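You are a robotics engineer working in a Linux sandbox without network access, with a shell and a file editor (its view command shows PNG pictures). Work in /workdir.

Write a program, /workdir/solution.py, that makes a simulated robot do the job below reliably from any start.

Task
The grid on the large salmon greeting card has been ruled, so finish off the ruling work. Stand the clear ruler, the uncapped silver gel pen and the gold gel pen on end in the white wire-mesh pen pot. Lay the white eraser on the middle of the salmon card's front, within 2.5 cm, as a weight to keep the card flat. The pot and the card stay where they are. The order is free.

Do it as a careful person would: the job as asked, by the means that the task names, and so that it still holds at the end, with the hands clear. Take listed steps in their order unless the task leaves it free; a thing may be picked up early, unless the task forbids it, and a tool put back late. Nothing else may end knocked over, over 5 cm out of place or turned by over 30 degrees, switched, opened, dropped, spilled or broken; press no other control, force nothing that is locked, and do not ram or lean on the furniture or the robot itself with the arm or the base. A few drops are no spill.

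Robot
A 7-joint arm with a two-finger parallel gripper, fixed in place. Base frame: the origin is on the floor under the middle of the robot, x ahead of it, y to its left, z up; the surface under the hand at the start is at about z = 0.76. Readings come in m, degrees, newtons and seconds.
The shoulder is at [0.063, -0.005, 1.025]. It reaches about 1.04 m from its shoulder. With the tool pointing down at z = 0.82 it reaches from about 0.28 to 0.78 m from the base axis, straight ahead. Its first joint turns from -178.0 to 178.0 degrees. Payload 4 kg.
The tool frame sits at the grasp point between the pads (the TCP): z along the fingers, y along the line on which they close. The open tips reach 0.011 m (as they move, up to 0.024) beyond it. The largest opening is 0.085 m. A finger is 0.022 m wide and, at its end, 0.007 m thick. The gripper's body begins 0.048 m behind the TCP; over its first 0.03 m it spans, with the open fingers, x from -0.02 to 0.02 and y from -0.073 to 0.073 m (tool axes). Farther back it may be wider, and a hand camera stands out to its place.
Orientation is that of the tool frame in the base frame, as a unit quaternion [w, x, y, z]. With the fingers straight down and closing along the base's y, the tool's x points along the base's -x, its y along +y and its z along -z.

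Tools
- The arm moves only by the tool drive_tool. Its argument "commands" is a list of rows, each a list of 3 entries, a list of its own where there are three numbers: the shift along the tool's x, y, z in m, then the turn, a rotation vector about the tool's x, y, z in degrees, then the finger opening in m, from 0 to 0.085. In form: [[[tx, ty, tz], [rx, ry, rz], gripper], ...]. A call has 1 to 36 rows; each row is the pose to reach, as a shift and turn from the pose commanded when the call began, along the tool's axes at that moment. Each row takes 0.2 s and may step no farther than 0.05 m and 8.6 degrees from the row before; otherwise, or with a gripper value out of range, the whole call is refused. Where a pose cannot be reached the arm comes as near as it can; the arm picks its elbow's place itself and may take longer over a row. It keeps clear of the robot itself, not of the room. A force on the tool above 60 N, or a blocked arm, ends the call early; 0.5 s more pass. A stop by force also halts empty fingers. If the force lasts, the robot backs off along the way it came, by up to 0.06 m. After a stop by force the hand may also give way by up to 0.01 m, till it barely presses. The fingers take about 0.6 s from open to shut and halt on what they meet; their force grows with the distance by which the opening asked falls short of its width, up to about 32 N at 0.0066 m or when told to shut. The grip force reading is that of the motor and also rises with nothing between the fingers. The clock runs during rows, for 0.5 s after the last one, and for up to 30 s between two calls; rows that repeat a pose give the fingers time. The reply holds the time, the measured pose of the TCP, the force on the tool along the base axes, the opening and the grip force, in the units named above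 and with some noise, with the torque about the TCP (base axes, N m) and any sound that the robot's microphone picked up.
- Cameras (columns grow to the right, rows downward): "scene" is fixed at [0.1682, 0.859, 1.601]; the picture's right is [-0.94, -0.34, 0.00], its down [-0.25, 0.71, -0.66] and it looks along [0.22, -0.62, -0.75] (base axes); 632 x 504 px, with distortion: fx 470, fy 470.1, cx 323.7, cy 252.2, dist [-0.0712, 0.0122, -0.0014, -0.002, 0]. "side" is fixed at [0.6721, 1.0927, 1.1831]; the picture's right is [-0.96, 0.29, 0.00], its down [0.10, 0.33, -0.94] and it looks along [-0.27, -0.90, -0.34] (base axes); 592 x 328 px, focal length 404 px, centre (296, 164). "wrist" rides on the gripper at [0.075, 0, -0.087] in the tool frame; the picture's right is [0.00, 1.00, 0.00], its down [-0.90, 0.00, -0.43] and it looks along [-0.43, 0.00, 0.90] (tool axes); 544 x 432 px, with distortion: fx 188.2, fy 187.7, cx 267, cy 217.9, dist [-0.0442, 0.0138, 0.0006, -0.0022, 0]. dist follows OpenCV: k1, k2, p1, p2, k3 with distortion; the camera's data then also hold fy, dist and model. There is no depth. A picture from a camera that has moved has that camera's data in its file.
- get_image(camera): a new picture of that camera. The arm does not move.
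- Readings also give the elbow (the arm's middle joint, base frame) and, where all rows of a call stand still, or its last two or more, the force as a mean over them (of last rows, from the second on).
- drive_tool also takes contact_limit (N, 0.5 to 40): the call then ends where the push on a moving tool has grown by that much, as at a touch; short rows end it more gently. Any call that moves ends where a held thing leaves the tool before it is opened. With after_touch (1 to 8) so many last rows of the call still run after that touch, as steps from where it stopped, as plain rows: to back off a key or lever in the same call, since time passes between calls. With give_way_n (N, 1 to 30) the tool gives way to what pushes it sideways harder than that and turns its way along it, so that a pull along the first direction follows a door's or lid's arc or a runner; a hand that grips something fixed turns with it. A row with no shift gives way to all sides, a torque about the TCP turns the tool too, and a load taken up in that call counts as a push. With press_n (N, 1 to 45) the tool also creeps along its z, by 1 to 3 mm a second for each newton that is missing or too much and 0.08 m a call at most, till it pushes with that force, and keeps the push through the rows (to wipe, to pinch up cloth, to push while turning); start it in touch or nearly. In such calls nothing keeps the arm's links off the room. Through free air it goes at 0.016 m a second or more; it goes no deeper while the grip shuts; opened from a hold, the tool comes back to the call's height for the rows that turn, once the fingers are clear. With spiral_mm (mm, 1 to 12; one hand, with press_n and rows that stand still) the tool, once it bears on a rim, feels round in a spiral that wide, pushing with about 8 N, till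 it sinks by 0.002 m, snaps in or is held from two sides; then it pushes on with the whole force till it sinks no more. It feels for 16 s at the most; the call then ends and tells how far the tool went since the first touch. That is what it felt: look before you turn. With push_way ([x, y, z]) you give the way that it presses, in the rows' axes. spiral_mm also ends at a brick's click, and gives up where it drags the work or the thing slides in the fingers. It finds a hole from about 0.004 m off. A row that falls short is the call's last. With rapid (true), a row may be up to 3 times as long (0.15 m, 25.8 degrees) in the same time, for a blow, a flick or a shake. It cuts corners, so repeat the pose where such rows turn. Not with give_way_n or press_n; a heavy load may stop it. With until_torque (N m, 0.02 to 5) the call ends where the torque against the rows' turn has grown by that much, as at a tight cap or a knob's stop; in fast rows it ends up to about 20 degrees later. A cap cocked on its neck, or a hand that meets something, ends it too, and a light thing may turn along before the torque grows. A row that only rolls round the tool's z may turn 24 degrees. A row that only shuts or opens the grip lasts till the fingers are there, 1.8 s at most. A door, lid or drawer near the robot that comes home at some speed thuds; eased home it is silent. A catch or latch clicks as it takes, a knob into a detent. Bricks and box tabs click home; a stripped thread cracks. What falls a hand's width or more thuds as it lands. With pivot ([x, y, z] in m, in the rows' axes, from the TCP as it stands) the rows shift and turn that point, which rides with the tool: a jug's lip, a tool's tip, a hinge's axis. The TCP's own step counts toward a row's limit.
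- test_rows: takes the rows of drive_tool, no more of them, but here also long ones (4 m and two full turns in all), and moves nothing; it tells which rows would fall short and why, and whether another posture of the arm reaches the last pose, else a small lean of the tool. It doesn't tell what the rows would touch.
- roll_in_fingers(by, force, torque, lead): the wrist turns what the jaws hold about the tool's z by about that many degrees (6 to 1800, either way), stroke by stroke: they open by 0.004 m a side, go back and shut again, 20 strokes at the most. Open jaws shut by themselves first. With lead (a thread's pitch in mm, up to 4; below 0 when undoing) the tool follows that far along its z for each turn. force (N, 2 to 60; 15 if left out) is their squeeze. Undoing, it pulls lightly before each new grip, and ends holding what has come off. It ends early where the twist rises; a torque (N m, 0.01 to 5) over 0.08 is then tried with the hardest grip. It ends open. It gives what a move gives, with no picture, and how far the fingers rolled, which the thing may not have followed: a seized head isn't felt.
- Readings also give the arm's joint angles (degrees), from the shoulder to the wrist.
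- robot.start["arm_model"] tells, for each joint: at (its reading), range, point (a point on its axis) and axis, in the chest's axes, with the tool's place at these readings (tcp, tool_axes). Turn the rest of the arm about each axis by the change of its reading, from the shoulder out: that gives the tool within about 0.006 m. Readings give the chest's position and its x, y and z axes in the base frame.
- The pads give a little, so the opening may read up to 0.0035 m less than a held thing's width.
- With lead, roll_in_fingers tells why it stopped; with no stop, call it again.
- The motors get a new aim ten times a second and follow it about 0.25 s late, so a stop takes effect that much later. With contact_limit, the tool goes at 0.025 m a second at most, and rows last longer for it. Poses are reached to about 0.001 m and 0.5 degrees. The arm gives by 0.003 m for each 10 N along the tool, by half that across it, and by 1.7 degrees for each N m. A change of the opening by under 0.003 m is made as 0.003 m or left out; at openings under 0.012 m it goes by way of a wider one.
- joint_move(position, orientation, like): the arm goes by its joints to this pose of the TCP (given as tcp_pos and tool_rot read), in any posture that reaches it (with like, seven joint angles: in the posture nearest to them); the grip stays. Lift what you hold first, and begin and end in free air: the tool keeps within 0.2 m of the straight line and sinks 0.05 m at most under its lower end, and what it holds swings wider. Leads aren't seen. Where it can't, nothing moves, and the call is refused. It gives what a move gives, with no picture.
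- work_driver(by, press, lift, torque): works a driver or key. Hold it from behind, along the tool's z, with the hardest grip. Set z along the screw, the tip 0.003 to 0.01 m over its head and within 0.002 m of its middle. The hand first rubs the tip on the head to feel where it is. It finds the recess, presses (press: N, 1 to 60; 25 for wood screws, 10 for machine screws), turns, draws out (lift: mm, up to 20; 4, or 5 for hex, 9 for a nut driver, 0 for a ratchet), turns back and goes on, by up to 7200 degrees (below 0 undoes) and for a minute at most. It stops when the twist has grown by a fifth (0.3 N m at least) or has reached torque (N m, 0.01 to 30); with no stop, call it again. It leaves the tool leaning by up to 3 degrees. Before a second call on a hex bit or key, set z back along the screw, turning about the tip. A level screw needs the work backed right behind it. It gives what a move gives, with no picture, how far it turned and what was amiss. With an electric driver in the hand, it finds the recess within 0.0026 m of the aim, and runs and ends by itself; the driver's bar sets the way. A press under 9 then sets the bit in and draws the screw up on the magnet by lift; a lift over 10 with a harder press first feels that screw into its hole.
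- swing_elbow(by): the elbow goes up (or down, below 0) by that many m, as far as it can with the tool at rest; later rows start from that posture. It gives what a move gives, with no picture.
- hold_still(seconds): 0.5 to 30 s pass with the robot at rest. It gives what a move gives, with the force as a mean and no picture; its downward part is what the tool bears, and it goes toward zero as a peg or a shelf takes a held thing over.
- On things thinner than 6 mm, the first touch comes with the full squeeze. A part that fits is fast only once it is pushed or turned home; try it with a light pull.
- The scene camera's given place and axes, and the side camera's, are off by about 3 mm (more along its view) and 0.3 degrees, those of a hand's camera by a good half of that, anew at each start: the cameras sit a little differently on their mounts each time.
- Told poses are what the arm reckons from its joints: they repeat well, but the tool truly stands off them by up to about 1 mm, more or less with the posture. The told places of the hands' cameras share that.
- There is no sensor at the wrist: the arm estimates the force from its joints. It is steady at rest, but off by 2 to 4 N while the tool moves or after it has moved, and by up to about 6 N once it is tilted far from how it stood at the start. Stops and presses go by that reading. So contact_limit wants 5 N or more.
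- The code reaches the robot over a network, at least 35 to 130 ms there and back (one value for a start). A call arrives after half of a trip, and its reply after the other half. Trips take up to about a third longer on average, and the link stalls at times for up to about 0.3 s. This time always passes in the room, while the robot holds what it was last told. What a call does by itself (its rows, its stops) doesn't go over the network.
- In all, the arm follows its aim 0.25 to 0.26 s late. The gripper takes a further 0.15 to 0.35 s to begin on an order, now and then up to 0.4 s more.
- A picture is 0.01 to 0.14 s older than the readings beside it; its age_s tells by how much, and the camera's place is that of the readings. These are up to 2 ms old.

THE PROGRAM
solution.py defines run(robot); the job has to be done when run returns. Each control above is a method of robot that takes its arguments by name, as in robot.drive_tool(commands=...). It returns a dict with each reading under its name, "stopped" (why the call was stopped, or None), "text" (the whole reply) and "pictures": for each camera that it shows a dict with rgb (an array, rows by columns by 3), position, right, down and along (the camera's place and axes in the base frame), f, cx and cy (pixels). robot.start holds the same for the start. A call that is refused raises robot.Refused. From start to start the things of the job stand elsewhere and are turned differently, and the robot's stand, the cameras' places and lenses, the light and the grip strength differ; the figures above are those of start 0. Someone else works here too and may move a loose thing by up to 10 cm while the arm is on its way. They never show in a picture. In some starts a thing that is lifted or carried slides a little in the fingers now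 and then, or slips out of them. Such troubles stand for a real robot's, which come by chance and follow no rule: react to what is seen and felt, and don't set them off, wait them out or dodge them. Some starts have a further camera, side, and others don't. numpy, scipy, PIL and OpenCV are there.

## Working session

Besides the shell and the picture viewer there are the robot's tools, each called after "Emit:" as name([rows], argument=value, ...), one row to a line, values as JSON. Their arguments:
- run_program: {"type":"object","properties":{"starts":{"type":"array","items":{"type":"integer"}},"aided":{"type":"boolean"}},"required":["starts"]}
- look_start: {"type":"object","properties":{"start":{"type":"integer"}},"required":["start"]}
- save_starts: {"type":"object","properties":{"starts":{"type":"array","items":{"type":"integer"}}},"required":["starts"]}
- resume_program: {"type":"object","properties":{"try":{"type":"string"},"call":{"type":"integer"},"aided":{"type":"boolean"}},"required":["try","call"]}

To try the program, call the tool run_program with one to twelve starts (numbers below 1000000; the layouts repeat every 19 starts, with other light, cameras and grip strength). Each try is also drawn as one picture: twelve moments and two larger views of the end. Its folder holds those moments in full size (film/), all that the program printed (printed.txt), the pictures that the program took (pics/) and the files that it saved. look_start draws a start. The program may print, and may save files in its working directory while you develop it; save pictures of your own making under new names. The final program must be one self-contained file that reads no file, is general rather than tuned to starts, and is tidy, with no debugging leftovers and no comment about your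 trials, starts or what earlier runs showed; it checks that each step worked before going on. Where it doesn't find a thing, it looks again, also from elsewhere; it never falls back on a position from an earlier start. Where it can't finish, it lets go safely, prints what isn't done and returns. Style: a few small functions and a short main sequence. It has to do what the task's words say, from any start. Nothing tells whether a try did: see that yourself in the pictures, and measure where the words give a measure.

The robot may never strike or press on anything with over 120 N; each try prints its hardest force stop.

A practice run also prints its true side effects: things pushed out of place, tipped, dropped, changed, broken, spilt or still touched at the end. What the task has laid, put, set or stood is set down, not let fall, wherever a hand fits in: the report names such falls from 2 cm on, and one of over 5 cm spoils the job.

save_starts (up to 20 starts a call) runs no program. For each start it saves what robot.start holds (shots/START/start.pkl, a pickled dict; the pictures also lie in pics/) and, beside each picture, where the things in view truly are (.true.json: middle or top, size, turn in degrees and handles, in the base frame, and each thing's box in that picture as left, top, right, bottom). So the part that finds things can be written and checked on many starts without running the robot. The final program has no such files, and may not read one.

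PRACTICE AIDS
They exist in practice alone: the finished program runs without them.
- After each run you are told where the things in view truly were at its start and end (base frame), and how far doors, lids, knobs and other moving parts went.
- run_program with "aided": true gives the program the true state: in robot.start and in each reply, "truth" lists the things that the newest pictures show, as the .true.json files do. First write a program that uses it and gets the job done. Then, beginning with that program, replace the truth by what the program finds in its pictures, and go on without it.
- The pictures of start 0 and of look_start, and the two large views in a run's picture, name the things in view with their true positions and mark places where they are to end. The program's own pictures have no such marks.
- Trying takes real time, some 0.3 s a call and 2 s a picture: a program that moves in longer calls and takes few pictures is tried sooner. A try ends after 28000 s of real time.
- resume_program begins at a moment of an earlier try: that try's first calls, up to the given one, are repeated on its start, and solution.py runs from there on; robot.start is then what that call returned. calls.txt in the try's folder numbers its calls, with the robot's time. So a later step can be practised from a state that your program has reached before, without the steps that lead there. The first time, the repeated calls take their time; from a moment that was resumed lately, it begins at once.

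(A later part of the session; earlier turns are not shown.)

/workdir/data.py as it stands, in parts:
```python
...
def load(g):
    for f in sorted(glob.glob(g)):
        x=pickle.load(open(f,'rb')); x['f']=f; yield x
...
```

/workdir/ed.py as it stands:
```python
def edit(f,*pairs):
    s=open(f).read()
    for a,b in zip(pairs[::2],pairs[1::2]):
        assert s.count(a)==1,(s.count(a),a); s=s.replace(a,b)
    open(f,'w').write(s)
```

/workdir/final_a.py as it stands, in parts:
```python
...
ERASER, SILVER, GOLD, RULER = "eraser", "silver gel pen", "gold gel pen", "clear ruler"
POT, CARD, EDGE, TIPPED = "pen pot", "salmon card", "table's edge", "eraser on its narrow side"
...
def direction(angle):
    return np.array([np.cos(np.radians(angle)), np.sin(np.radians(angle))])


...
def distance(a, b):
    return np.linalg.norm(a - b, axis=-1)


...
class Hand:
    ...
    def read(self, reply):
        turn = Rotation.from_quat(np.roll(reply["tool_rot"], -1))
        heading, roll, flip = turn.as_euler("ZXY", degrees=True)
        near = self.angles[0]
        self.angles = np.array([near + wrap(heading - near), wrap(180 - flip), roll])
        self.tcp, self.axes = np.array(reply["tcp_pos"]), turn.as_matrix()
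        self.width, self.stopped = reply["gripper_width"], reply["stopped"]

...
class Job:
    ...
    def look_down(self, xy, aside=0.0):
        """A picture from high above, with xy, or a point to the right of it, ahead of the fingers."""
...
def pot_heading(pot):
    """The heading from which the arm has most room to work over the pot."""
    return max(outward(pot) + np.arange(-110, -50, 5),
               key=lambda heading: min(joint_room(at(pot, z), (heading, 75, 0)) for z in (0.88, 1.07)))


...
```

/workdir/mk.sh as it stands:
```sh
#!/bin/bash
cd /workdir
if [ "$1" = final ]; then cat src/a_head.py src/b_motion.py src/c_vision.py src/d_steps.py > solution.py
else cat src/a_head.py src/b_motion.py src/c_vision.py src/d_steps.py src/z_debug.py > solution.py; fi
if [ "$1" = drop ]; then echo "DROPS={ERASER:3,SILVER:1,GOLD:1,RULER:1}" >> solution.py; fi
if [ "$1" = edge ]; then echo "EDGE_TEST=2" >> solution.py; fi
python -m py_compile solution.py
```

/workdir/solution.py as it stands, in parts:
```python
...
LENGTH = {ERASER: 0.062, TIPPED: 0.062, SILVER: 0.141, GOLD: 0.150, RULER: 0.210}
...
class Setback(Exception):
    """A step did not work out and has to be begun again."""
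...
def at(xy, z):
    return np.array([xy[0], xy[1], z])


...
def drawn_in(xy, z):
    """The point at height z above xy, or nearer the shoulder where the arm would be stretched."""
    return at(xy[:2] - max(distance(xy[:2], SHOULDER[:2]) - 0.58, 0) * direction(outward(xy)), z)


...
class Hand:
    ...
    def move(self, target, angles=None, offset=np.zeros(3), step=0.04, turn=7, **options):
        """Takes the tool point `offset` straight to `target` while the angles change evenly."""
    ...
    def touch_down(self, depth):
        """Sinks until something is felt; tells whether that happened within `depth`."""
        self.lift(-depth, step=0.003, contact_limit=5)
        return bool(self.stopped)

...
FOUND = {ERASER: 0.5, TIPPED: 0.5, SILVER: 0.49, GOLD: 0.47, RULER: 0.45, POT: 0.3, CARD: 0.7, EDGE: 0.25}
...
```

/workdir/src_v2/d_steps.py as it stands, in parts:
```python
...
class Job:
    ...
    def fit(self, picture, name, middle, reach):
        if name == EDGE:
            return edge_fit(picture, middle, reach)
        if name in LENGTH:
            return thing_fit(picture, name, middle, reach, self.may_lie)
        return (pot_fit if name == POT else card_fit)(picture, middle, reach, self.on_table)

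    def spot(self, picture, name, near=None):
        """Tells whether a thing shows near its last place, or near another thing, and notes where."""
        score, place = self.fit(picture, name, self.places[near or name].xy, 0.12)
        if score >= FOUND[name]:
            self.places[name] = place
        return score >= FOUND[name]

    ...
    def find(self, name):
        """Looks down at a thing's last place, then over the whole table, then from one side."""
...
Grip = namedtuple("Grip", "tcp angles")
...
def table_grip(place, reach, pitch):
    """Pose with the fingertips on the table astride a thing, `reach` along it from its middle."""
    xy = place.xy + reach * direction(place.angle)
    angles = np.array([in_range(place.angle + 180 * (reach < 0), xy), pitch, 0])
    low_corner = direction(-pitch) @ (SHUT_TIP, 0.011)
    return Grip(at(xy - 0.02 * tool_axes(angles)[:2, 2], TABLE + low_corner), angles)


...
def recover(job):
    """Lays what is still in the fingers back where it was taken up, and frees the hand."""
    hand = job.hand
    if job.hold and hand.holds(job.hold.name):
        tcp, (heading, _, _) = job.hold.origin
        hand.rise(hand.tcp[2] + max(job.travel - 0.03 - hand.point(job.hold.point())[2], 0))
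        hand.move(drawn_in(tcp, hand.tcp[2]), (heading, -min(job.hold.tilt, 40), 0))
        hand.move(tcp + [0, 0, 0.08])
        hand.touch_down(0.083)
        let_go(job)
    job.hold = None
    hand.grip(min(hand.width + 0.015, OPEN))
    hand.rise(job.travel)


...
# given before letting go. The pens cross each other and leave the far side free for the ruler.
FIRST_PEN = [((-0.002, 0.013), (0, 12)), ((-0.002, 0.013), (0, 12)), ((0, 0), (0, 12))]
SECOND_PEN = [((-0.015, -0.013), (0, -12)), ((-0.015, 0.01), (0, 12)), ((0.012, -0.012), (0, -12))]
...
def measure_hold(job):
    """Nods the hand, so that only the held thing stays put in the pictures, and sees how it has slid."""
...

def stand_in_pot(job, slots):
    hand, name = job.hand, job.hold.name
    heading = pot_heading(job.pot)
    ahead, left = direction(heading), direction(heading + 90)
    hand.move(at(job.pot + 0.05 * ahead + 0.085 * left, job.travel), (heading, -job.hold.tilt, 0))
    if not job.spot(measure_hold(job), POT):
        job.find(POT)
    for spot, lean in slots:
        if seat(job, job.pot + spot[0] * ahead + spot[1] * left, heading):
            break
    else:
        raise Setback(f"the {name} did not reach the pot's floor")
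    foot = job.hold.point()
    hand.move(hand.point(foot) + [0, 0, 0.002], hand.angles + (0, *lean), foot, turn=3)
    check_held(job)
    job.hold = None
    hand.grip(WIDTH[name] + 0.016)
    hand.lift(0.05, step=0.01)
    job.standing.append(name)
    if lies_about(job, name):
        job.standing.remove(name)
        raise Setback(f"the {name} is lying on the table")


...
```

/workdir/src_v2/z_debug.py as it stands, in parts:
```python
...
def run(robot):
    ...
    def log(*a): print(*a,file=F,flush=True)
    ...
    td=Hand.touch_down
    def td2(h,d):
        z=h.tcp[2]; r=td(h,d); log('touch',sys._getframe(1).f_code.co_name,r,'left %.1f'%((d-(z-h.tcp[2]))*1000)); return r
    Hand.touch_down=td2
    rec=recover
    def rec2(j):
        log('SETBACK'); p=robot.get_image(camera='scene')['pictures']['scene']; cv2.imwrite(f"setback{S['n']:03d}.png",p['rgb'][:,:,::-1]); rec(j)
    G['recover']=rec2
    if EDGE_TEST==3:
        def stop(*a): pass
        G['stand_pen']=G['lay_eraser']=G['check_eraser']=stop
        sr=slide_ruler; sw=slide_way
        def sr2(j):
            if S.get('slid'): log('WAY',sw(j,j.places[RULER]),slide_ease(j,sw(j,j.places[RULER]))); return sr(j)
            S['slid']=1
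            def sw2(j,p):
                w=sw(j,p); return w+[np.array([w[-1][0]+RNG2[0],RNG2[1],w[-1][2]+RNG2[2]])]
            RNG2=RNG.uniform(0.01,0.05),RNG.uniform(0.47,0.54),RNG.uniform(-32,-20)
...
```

View /workdir/v/a.png

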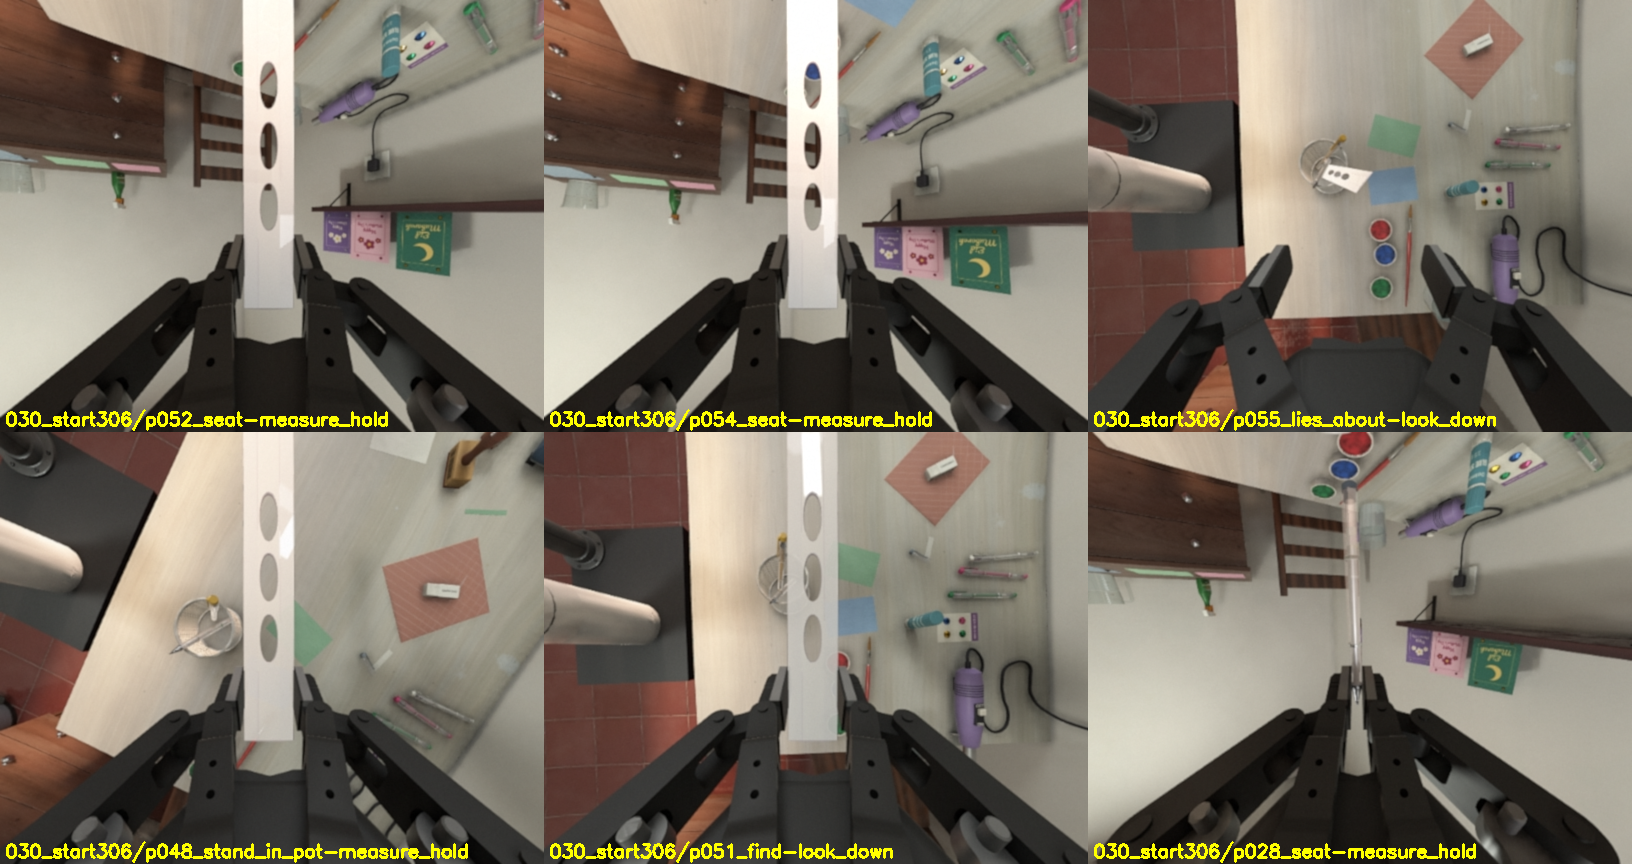

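```bash
cd /workdir && cat > t31.py <<'E'
import sys,glob,pickle
exec(''.join(open(f'src/{f}.py').read() for f in('a_head','b_motion','c_vision','d_steps')))
for d in sorted(sum((glob.glob(g) for g in sys.argv[1:]),[])):
    fs=sorted(glob.glob(d+'/p*lies_about-look_down.pkl'))
    if len(fs)<3: continue
    X=[pickle.load(open(f,'rb'))['truth'] for f in fs]
    if POT not in X[0]: continue
    p0=np.array(pickle.load(open(glob.glob(d+'/p005*')[0],'rb'))['truth'][POT]['centre'][:2]); h=pot_heading(p0); o=[]
    for T in X:
        pot=np.array(T[POT]['centre'][:2]); s=''
        for n in(SILVER,GOLD):
            c=np.array(T[n]['centre'])
            if c[2]>0.8:
                v=c[:2]-pot; s+='%s(%3.0f,%3.0f,%3.0f) '%(n[0],v@direction(h)*1000,v@direction(h+90)*1000,c[2]*1000-800)
        o.append(s+'pot %2.0f'%(distance(pot,p0)*1000))
    print(d[5:].ljust(13),' | '.join(o[:2]),'| pot',o[-1][-2:])
E
python t31.py 'runs/016_*' 'runs/020_*' 'runs/023_*' 'runs/030_*'
```

```text
023_start112  g(  4,-18, 33) pot  0 | s( -1,  7, 22) g(  6,-17, 32) pot  0 | pot  0
023_start114  s( -2, -8, 24) pot  0 | s( -0, -8, 24) g( -6, 12, 26) pot  0 | pot  0
023_start15   s( -2,-19, 30) pot  0 | s( -2,-19, 30) g(-24,  8, 33) pot  0 | pot  0
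023_start28   g(  2,-20, 34) pot  0 | s( -1,  9, 22) g(  3,-19, 33) pot  0 | pot  0
023_start34   s(  4,-20, 31) pot  0 | s(  4,-20, 31) g(-25,  5, 33) pot  0 | pot  0
023_start47   g(  1,-21, 34) pot  0 | s( -2,  7, 22) g(  3,-19, 34) pot  0 | pot  0
023_start53   s(  3,-21, 31) pot  0 | s(  3,-20, 31) g( -5,  9, 26) pot  0 | pot  0
023_start9    g(  3,-19, 33) pot  0 | s(  2,  6, 22) g(  5,-18, 33) pot  0 | pot  0
030_start305  s( -2,-21, 31) pot  0 | s( -2,-21, 31) g(-26,  3, 33) pot  0 | pot  0
030_start306  s(  6, -5, 24) pot  0 | s(  6, -5, 24) g(-25,  8, 33) pot  0 | pot 23
030_start313  g(  3,-18, 32) pot  0 | s( -4,  7, 22) g(  5,-16, 32) pot  0 | pot  0
```

```bash
cd /workdir && cat > t31.py <<'E'
import sys,glob,pickle
exec(''.join(open(f'src/{f}.py').read() for f in('a_head','b_motion','c_vision','d_steps')))
L=lambda f:pickle.load(open(f,'rb'))['truth']
out=[]
for d in sorted(sum((glob.glob(g) for g in sys.argv[1:]),[])):
    al=sorted(glob.glob(d+'/p0*.pkl')); fs=[f for f in al if 'seat-' in f]
    if not fs: continue
    T=L(fs[-1])
    if POT not in T or T[RULER]['centre'][2]<0.9: continue
    p0=np.array(L(al[4])[POT]['centre'][:2]); h=pot_heading(p0); pot=np.array(T[POT]['centre'][:2]); s=''
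    for n in(SILVER,GOLD):
        c=np.array(T[n]['centre']); v=c[:2]-pot
        s+='%s(%3.0f,%3.0f,%3.0f) '%(n[0],v@direction(h)*1000,v@direction(h+90)*1000,c[2]*1000-800)
    out.append(d[5:].replace('_start',':').ljust(8)+s+'%2.0f %2.0f'%(distance(pot,p0)*1000,distance(np.array(L(al[-1])[POT]['centre'][:2]),p0)*1000))
for i in range(0,len(out),2): print('   ||  '.join(out[i:i+2]))
E
python t31.py 'runs/01[56]_*' 'runs/02[0134]_*' 'runs/030_*'
```

```text
015:100 s(  5, -6, 24) g( -3, 12, 26)  0  0   ||  015:101 s(  1, -8, 24) g( -6, 11, 26)  0  0
015:102 s( -3, -9, 25) g(-25,  6, 33)  0  0   ||  015:103 s(  5,-18, 30) g(-25,  6, 33)  0  0
015:104 s( -7, 10, 23) g(  2,-17, 31)  0  0   ||  015:105 s(  3,-17, 30) g( -2, 10, 25)  0  0
016:106 s(  1, -6, 22) g( -4, 10, 26)  0  0   ||  016:107 s(  1, -8, 24) g( -4, 11, 26)  0  0
016:108 s( -2,-21, 31) g(-26,  4, 33)  0  1   ||  016:109 s( -1, -8, 24) g(-24,  7, 33)  0  0
016:110 s( -3,-20, 31) g(-26,  5, 33)  0  0   ||  016:111 s(  5,-18, 31) g(-25,  6, 33)  0  0
016:112 s( -2,  8, 22) g(  2,-19, 32)  0  0   ||  016:113 s(  3, -8, 25) g(-25,  9, 33)  0  0
020:13  s( -3,-21, 31) g( -4, 10, 26)  0  0   ||  020:16  s( -3,-19, 30) g( -3, 11, 25)  0  1
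020:19  s(  2,-21, 31) g(-25,  2, 33)  0  0   ||  020:200 s( -3,-21, 31) g(-24,  7, 33)  0  0
020:209 s(  4,-17, 30) g( -2, 10, 26)  0  0   ||  020:221 s( -0,-25, 33) g( -1, 11, 28)  0  0
020:234 s(  7,-18, 31) g(-25,  7, 33)  0  0   ||  021:114 s( -1,-17, 29) g(-25,  3, 33)  0  0
021:115 s( -3, -9, 24) g( 68, 63,-27)  0  0   ||  021:116 s(  3,-17, 29) g(-26,  2, 33)  0  0
023:112 s( -1,  7, 22) g(  6,-17, 32)  0  0   ||  023:114 s( -0, -8, 24) g( -6, 12, 26)  0  0
023:15  s( -2,-19, 30) g(-24,  8, 33)  0  0   ||  023:28  s( -1,  9, 22) g(  3,-19, 33)  0  0
023:34  s(  4,-20, 31) g(-25,  5, 33)  0  0   ||  023:47  s( -2,  7, 22) g(  3,-19, 33)  0  0
023:53  s(  3,-20, 31) g( -5,  9, 26)  0  0   ||  023:9   s(  2,  6, 22) g(  5,-18, 33)  0  0
024:20  s( -0, -8, 24) g(-26, -7, 34)  0  0   ||  024:25  s(  9, -2, 22) g(  0,  8, 25)  0  8
024:27  s( -5,-20, 31) g(-24,  5, 33)  0  1   ||  024:31  s( 43,-131,-40) g( -7,-17, 31)  0  0
024:36  s( -1,  8, 22) g( -4,-16, 30)  0  0   ||  030:305 s( -2,-21, 31) g(-26,  3, 33)  0  0
030:306 s(  6, -5, 24) g(-25,  8, 33)  0 23   ||  030:313 s( -4,  7, 22) g(  5,-16, 32)  0  0
```

```bash
cd /workdir && ls runs/029_start305/ runs/029_start305/pics | head -20 | tr '\n' ' '; ls runs/029_start305/pics/*wrist.png | wc -l; ls runs/029_start305/pics/*wrist.png | tr '\n' ' ' | sed 's|runs/029_start305/pics/||g; s/_wrist.png//g'; sed -n 60,66p runs/029_start305/calls.txt | cut -c1-200
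```

```text
runs/029_start305/: calls.txt film film.png pics printed.txt solution.py  runs/029_start305/pics: 000_scene.json 000_scene.png 000_side.json 000_side.png 000_wrist.json 000_wrist.png 003_wrist.json 003_wrist.png 006_wrist.json 006_wrist.png 008_wrist.json 56
000 003 006 008 010 013 015 017 022 029 034 040 045 055 060 065 071 076 078 080 083 085 087 101 104 108 114 119 121 123 125 127 129 144 149 154 159 161 163 165 167 169 182 184 189 204 209 213 217 219 221 224 226 228 240 242 60 126.9 s drive_tool
61 129.5 s drive_tool
62 129.5 s get_image
63 130.3 s drive_tool
64 130.4 s get_image
65 131.3 s drive_tool
66 131.4 s get_image
```

```bash
cd /workdir && python - <<'E'
import cv2,numpy as np
ns=[114,119,121,123,125,127,129,144,149,154,159,161]
T=[]
for n in ns:
    im=cv2.imread(f'runs/029_start305/pics/{n:03d}_wrist.png')[:330,150:390].copy(); cv2.putText(im,str(n),(3,20),0,0.7,(0,255,255),2); T.append(im)
cv2.imwrite('v/a.png',np.vstack([np.hstack(T[:6]),np.hstack(T[6:])]))
E
```

```text
(no output)
```

View /workdir/v/a.png

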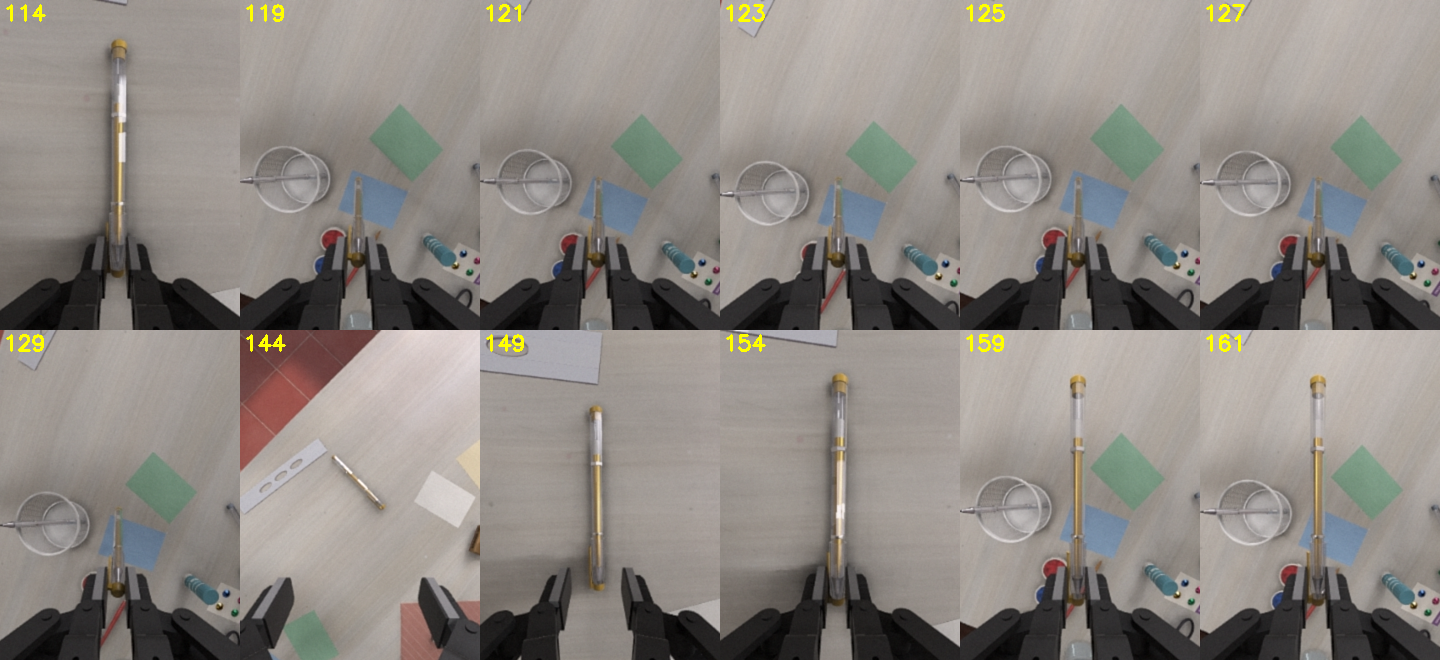

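```bash
cd /workdir && PYTHONPATH=. python - <<'E'
from ed import edit
edit('src/d_steps.py',
'''    """Lays what is still in the fingers back where it was taken up, and frees the hand."""
''','''    """Lays what is still in the fingers back where it was taken up, and frees the hand.
    The way down is slanted, so that a thing that hangs in the fingers is drawn out flat."""
''',
'''        hand.move(drawn_in(tcp, hand.tcp[2]), (heading, -min(job.hold.tilt, 40), 0))
        hand.move(tcp + [0, 0, 0.08])
        hand.touch_down(0.083)
''','''        hand.move(drawn_in(tcp[:2] - 0.07 * direction(heading), hand.tcp[2]), (heading, -min(job.hold.tilt, 40), 0))
        hand.move(tcp + at(-0.07 * direction(heading), 0.16))
        hand.move(tcp + [0, 0, 0.04], step=0.005, contact_limit=15)
        hand.touch_down(0.043)
''',
'''FIRST_PEN = [((-0.002, 0.013), (0, 12)), ((-0.002, 0.013), (0, 12)), ((0, 0), (0, 12))]''',
'''FIRST_PEN = [((0, 0.013), (0, 12)), ((0, 0.013), (0, 12)), ((0, 0), (0, 12))]''',
'''def stand_in_pot(job, slots):''','''def check_pot(job, picture):
    """Sees where the pot stands now. A faint fit will do where it bears out the last place."""
    score, place = job.fit(picture, POT, job.pot, 0.12)
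    if score >= FOUND[POT]:
        job.places[POT] = place
    elif distance(place.xy, job.pot) > 0.01:
        job.find(POT)


def stand_in_pot(job, slots):''',
'''    if not job.spot(measure_hold(job), POT):
        job.find(POT)
''','''    check_pot(job, measure_hold(job))
''')
edit('src/z_debug.py','''    if EDGE_TEST==3:
''','''    if EDGE_TEST==4:
        def stop(*a): pass
        G['lay_eraser']=G['check_eraser']=stop
        mh=measure_hold; pg=pen_grip
        def pg2(j,n,p): return pg(j,n,p) if n in S else table_grip(p,0.014-LENGTH[n]/2,-50)
        def mh2(j):
            n=j.hold.name
            if n in S: return mh(j)
            S[n]=1
            if n!=RULER:
                tcp,an=j.hold.origin; j.hold=j.hold._replace(tilt=-RNG.uniform(25,42)); log('FAKE',j.hold.tilt)
                j.hold=j.hold._replace(origin=Grip(tcp,an))
            raise Setback('test')
        G['measure_hold']=mh2; G['pen_grip']=pg2
    elif EDGE_TEST==3:
''')
E
./mk.sh; echo EDGE_TEST=4 >> solution.py; awk 'length>120{print FILENAME": "FNR": "length}' src/[a-d]*.py
```

```text
(no output)
```

Emit:
run_program(starts=[22,30], aided=true)

```text
start 22: the program ran to its end; ended at 761 s after 318 calls; force stops 0; side effects: none; picture: runs/031_start22/film.png
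truly, at the start (base frame, m): clear ruler middle [0.244, 0.449, 0.761], turned 108.0 degrees; pen pot middle [0.362, 0.039, 0.809], turned -110.0 degrees; silver gel pen middle [0.38, 0.18, 0.764], turned -90.0 degrees; gold gel pen middle [0.38, 0.35, 0.765], turned -90.0 degrees; eraser middle [0.422, 0.46, 0.766], turned -90.0 degrees; card front top [0.721, 0.251, 0.767], turned -90.0 degrees; gold pen cap middle [0.433, 0.349, 0.766], turned -90.0 degrees
truly, at the end (base frame, m): clear ruler middle [0.377, 0.01, 0.868], turned 118.0 degrees; pen pot middle [0.362, 0.039, 0.809], turned -110.0 degrees; silver gel pen middle [0.38, 0.18, 0.764], turned -90.0 degrees; gold gel pen middle [0.363, 0.353, 0.765], turned -92.0 degrees; eraser middle [0.422, 0.46, 0.766], turned -90.0 degrees; card front top [0.721, 0.251, 0.767], turned -90.0 degrees; red paint pan middle [0.49, -0.15, 0.766], turned -90.0 degrees; glue stick cap middle [0.645, -0.075, 0.835], turned -90.0 degrees; blue note card middle [0.522, -0.055, 0.76], turned -85.0 degrees; blue paint pan middle [0.498, -0.203, 0.766], turned -90.0 degrees; art brush middle [0.55, -0.21, 0.765], turned 86.0 degrees; glue stick middle [0.645, -0.075, 0.801], turned -90.0 degrees; green paint pan middle [0.487, -0.275, 0.766], turned -90.0 degrees; green note card middle [0.53, 0.055, 0.76], turned -107.0 degrees; brush water cup middle [0.61, -0.298, 0.803], turned -90.0 degrees; grey pen cap middle [0.671, 0.066, 0.765], turned 60.0 degrees
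truly, parts that move: heat tool switch slides from 0 (shut) to 13 (open) mm: 0 at the start, 0 to 0 on the way, 0 at the end; card cover turns from 0 (shut) to 178 (open) degrees: 4.9 at the start, 4.9 to 4.9 on the way, 4.9 at the end; embossing press lever turns from 0 (shut) to 50 (open) degrees: -0 at the start, -0 to -0 on the way, -0 at the end; green ink pad lid turns from 0 (shut) to 115 (open) degrees: -0 at the start, -0 to -0 on the way, -0 at the end
Setback: the arm fell short of a pose.
Setback: the arm fell short of a pose.
Setback: the arm fell short of a pose.
Setback: the arm fell short of a pose.
Setback: the arm fell short of a pose.
Setback: the arm fell short of a pose.
Setback: the arm fell short of a pose.
Setback: the arm fell short of a pose.
Setback: the arm fell short of a pose.
Setback: the arm fell short of a pose.
Setback: the clear ruler does not jut out far enough.
Setback: test.
Not done: the silver gel pen, the gold gel pen could not be put in place.
t 761.0 pictures 50

start 30: the program ran to its end; ended at 695 s after 280 calls; force stops 0; side effects: none; picture: runs/031_start30/film.png
truly, at the start (base frame, m): clear ruler middle [0.313, 0.247, 0.761], turned -170.0 degrees; pen pot middle [0.404, 0.076, 0.809], turned -141.0 degrees; silver gel pen middle [0.38, 0.18, 0.764], turned -90.0 degrees; gold gel pen middle [0.38, 0.35, 0.765], turned -90.0 degrees; eraser middle [0.375, 0.459, 0.766], turned -90.0 degrees; card front top [0.721, 0.25, 0.767], turned -90.0 degrees; red paint pan middle [0.49, -0.15, 0.766], turned -90.0 degrees; glue stick cap middle [0.645, -0.075, 0.835], turned -90.0 degrees; blue note card middle [0.522, -0.055, 0.76], turned -85.0 degrees; blue paint pan middle [0.498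, -0.203, 0.766], turned -90.0 degrees; green note card middle [0.53, 0.055, 0.76], turned -107.0 degrees; glue stick middle [0.645, -0.075, 0.801], turned -90.0 degrees; art brush middle [0.55, -0.21, 0.765], turned 86.0 degrees
truly, at the end (base frame, m): clear ruler middle [0.415, 0.05, 0.855], turned -65.0 degrees; pen pot middle [0.404, 0.076, 0.809], turned -141.0 degrees; silver gel pen middle [0.38, 0.18, 0.764], turned -90.0 degrees; gold gel pen middle [0.39, 0.074, 0.827], turned -116.0 degrees; eraser middle [0.375, 0.459, 0.766], turned -90.0 degrees; card front top [0.721, 0.25, 0.767], turned -90.0 degrees; gold pen cap middle [0.383, 0.048, 0.87], turned -95.0 degrees; glue stick cap middle [0.645, -0.075, 0.835], turned -90.0 degrees; red paint pan middle [0.49, -0.15, 0.766], turned -90.0 degrees; blue note card middle [0.522, -0.055, 0.76], turned -85.0 degrees; blue paint pan middle [0.498, -0.203, 0.766], turned -90.0 degrees; glue stick middle [0.645, -0.075, 0.801], turned -90.0 degrees; green note card middle [0.53, 0.055, 0.76], turned -107.0 degrees; art brush middle [0.55, -0.21, 0.765], turned 86.0 degrees; green paint pan middle [0.487, -0.275, 0.766], turned -90.0 degrees; brush water cup middle [0.61, -0.298, 0.803], turned -90.0 degrees
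truly, parts that move: heat tool switch slides from 0 (shut) to 13 (open) mm: 0 at the start, 0 to 0 on the way, 0 at the end; card cover turns from 0 (shut) to 178 (open) degrees: 4.9 at the start, 4.9 to 4.9 on the way, 4.9 at the end; embossing press lever turns from 0 (shut) to 50 (open) degrees: -0 at the start, -0 to -0 on the way, -0 at the end
Setback: the arm fell short of a pose.
Setback: the arm fell short of a pose.
Setback: the arm fell short of a pose.
Setback: the arm fell short of a pose.
Setback: the arm fell short of a pose.
Setback: the arm fell short of a pose.
Setback: the arm fell short of a pose.
Setback: the gold gel pen is not in the fingers as planned.
Setback: test.
Setback: test.
Not done: the silver gel pen could not be put in place.
t 695.0 pictures 49
```

```bash
cd /workdir && ls && cat mk.sh && ./mk.sh final && wc -l solution.py && awk 'length>120' solution.py | wc -l && diff final_a.py solution.py; md5sum solution.py final_a.py
```

```text
__pycache__
avg.py
br.py
brief.py
corners.pkl
crop.py
data.py
e1.py
ed.py
erasers.pkl
ev1.py
ev2.py
ev3.py
ev4.py
evh.py
final_a.py
geo.py
held.py
holds.pkl
ik2.py
ik3.py
kin.py
lib0.py
m1.py
mk.sh
mont.py
o1.txt
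o2.txt
old
pens.pkl
pick.py
pics
plan_test.py
runs
shots
show.py
solution.py
src
src_v1
src_v2
st.py
start0
summ.py
sun.py
t1.py
t10.py
t11.py
t12.py
t13.py
t14.py
t15.py
t16.py
t17.py
t18.py
t19.py
t2.py
t20.py
t21.py
t22.py
t23.py
t24.py
t25.py
t26.py
t27.py
t28.py
t29.py
t3.py
t30.py
t31.py
t4.py
t5.py
t6.py
t7.py
t8.py
t9.py
v
#!/bin/bash
cd /workdir
if [ "$1" = final ]; then cat src/a_head.py src/b_motion.py src/c_vision.py src/d_steps.py > solution.py
else cat src/a_head.py src/b_motion.py src/c_vision.py src/d_steps.py src/z_debug.py > solution.py; fi
if [ "$1" = drop ]; then echo "DROPS={ERASER:3,SILVER:1,GOLD:1,RULER:1}" >> solution.py; fi
if [ "$1" = edge ]; then echo "EDGE_TEST=2" >> solution.py; fi
python -m py_compile solution.py
935 solution.py
0
641c641,642
<     """Lays what is still in the fingers back where it was taken up, and frees the hand."""
---
>     """Lays what is still in the fingers back where it was taken up, and frees the hand.
>     The way down is slanted, so that a thing that hangs in the fingers is drawn out flat."""
646,648c647,650
<         hand.move(drawn_in(tcp, hand.tcp[2]), (heading, -min(job.hold.tilt, 40), 0))
<         hand.move(tcp + [0, 0, 0.08])
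<         hand.touch_down(0.083)
---
>         hand.move(drawn_in(tcp[:2] - 0.07 * direction(heading), hand.tcp[2]), (heading, -min(job.hold.tilt, 40), 0))
>         hand.move(tcp + at(-0.07 * direction(heading), 0.16))
>         hand.move(tcp + [0, 0, 0.04], step=0.005, contact_limit=15)
>         hand.touch_down(0.043)
720c722
< FIRST_PEN = [((-0.002, 0.013), (0, 12)), ((-0.002, 0.013), (0, 12)), ((0, 0), (0, 12))]
---
> FIRST_PEN = [((0, 0.013), (0, 12)), ((0, 0.013), (0, 12)), ((0, 0), (0, 12))]
777a780,788
> def check_pot(job, picture):
>     """Sees where the pot stands now. A faint fit will do where it bears out the last place."""
>     score, place = job.fit(picture, POT, job.pot, 0.12)
>     if score >= FOUND[POT]:
>         job.places[POT] = place
>     elif distance(place.xy, job.pot) > 0.01:
>         job.find(POT)
> 
> 
783,784c794
<     if not job.spot(measure_hold(job), POT):
<         job.find(POT)
---
>     check_pot(job, measure_hold(job))
e64e6b44f647ab880a99728fc4129695  solution.py
57bba0ef6b4ed2fe69dab5d47df2bb75  final_a.py
```

```bash
cd /workdir && ls runs | tail -5; ls runs/031_* ; for d in runs/031_*; do echo $d; grep -n -i "short\|setback" $d/printed.txt | head -20; done
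```

```text
030_start305
030_start306
030_start313
031_start22
031_start30
runs/031_start22:
calls.txt
film
film.png
h044.pkl
h047.pkl
log.txt
p001_survey-look_down.pkl
p002_survey-look_down.pkl
p003_survey-look_down.pkl
p004_survey-look_down.pkl
p005_find-look_down.pkl
p006_find-look_down.pkl
p007_find-look_down.pkl
p008_find-look_down.pkl
p009_find-look_down.pkl
p010_find-look_down.pkl
p011_find-look_down.pkl
p012_approach-find_close.pkl
p013_approach-find_close.pkl
p014_pick_up-close_on.pkl
p015_find-look_down.pkl
p016_approach-find_close.pkl
p017_pick_up-close_on.pkl
p018_find-look_down.pkl
p019_approach-find_close.pkl
p020_approach-find_close.pkl
p021_pick_up-close_on.pkl
p022_find-look_down.pkl
p023_approach-find_close.pkl
p024_approach-find_close.pkl
p025_pick_up-close_on.pkl
p026_find-look_down.pkl
p027_approach-find_close.pkl
p028_approach-find_close.pkl
p029_pick_up-close_on.pkl
p030_find-look_down.pkl
p031_approach-find_close.pkl
p032_stand_ruler-look_down.pkl
p033_approach-find_close.pkl
p034_find-look_down.pkl
p035_approach-find_close.pkl
p036_stand_ruler-look_down.pkl
p037_approach-find_close.pkl
p038_stand_ruler-close_on.pkl
p039_find-look_down.pkl
p040_approach-find_close.pkl
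p041_stand_ruler-look_down.pkl
p042_approach-find_close.pkl
p043_stand_ruler-close_on.pkl
p044_mh2-measure_hold.pkl
p045_mh2-measure_hold.pkl
p046_mh2-measure_hold.pkl
p047_mh2-measure_hold.pkl
p048_mh2-measure_hold.pkl
p049_mh2-measure_hold.pkl
p050_lies_about-look_down.pkl
pics
printed.txt
setback006.png
setback007.png
setback008.png
setback009.png
setback010.png
setback014.png
setback017.png
setback021.png
setback025.png
setback029.png
setback033.png
setback038.png
solution.py

runs/031_start30:
calls.txt
film
film.png
h026.pkl
h029.pkl
h043.pkl
h046.pkl
log.txt
p001_survey-look_down.pkl
p002_survey-look_down.pkl
p003_survey-look_down.pkl
p004_survey-look_down.pkl
p005_find-look_down.pkl
p006_find-look_down.pkl
p007_find-look_down.pkl
p008_find-look_down.pkl
p009_find-look_down.pkl
p010_find-look_down.pkl
p011_find-look_down.pkl
p012_approach-find_close.pkl
p013_pick_up-close_on.pkl
p014_find-look_down.pkl
p015_approach-find_close.pkl
p016_pick_up-close_on.pkl
p017_find-look_down.pkl
p018_approach-find_close.pkl
p019_pick_up-close_on.pkl
p020_find-look_down.pkl
p021_approach-find_close.pkl
p022_pick_up-close_on.pkl
p023_find-look_down.pkl
p024_approach-find_close.pkl
p025_pick_up-close_on.pkl
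p026_mh2-measure_hold.pkl
p027_mh2-measure_hold.pkl
p028_mh2-measure_hold.pkl
p029_mh2-measure_hold.pkl
p030_mh2-measure_hold.pkl
p031_mh2-measure_hold.pkl
p032_lies_about-look_down.pkl
p033_find-look_down.pkl
p034_approach-find_close.pkl
p035_stand_ruler-look_down.pkl
p036_approach-find_close.pkl
p037_stand_ruler-close_on.pkl
p038_find-look_down.pkl
p039_approach-find_close.pkl
p040_stand_ruler-look_down.pkl
p041_approach-find_close.pkl
p042_stand_ruler-close_on.pkl
p043_mh2-measure_hold.pkl
p044_mh2-measure_hold.pkl
p045_mh2-measure_hold.pkl
p046_mh2-measure_hold.pkl
p047_mh2-measure_hold.pkl
p048_mh2-measure_hold.pkl
p049_lies_about-look_down.pkl
pics
printed.txt
setback006.png
setback007.png
setback008.png
setback009.png
setback010.png
setback013.png
setback016.png
setback019.png
setback022.png
setback037.png
solution.py
runs/031_start22
1:Setback: the arm fell short of a pose.
2:Setback: the arm fell short of a pose.
3:Setback: the arm fell short of a pose.
4:Setback: the arm fell short of a pose.
5:Setback: the arm fell short of a pose.
6:Setback: the arm fell short of a pose.
7:Setback: the arm fell short of a pose.
8:Setback: the arm fell short of a pose.
9:Setback: the arm fell short of a pose.
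10:Setback: the arm fell short of a pose.
11:Setback: the clear ruler does not jut out far enough.
12:Setback: test.
runs/031_start30
1:Setback: the arm fell short of a pose.
2:Setback: the arm fell short of a pose.
3:Setback: the arm fell short of a pose.
4:Setback: the arm fell short of a pose.
5:Setback: the arm fell short of a pose.
6:Setback: the arm fell short of a pose.
7:Setback: the arm fell short of a pose.
8:Setback: the gold gel pen is not in the fingers as planned.
9:Setback: test.
10:Setback: test.
```

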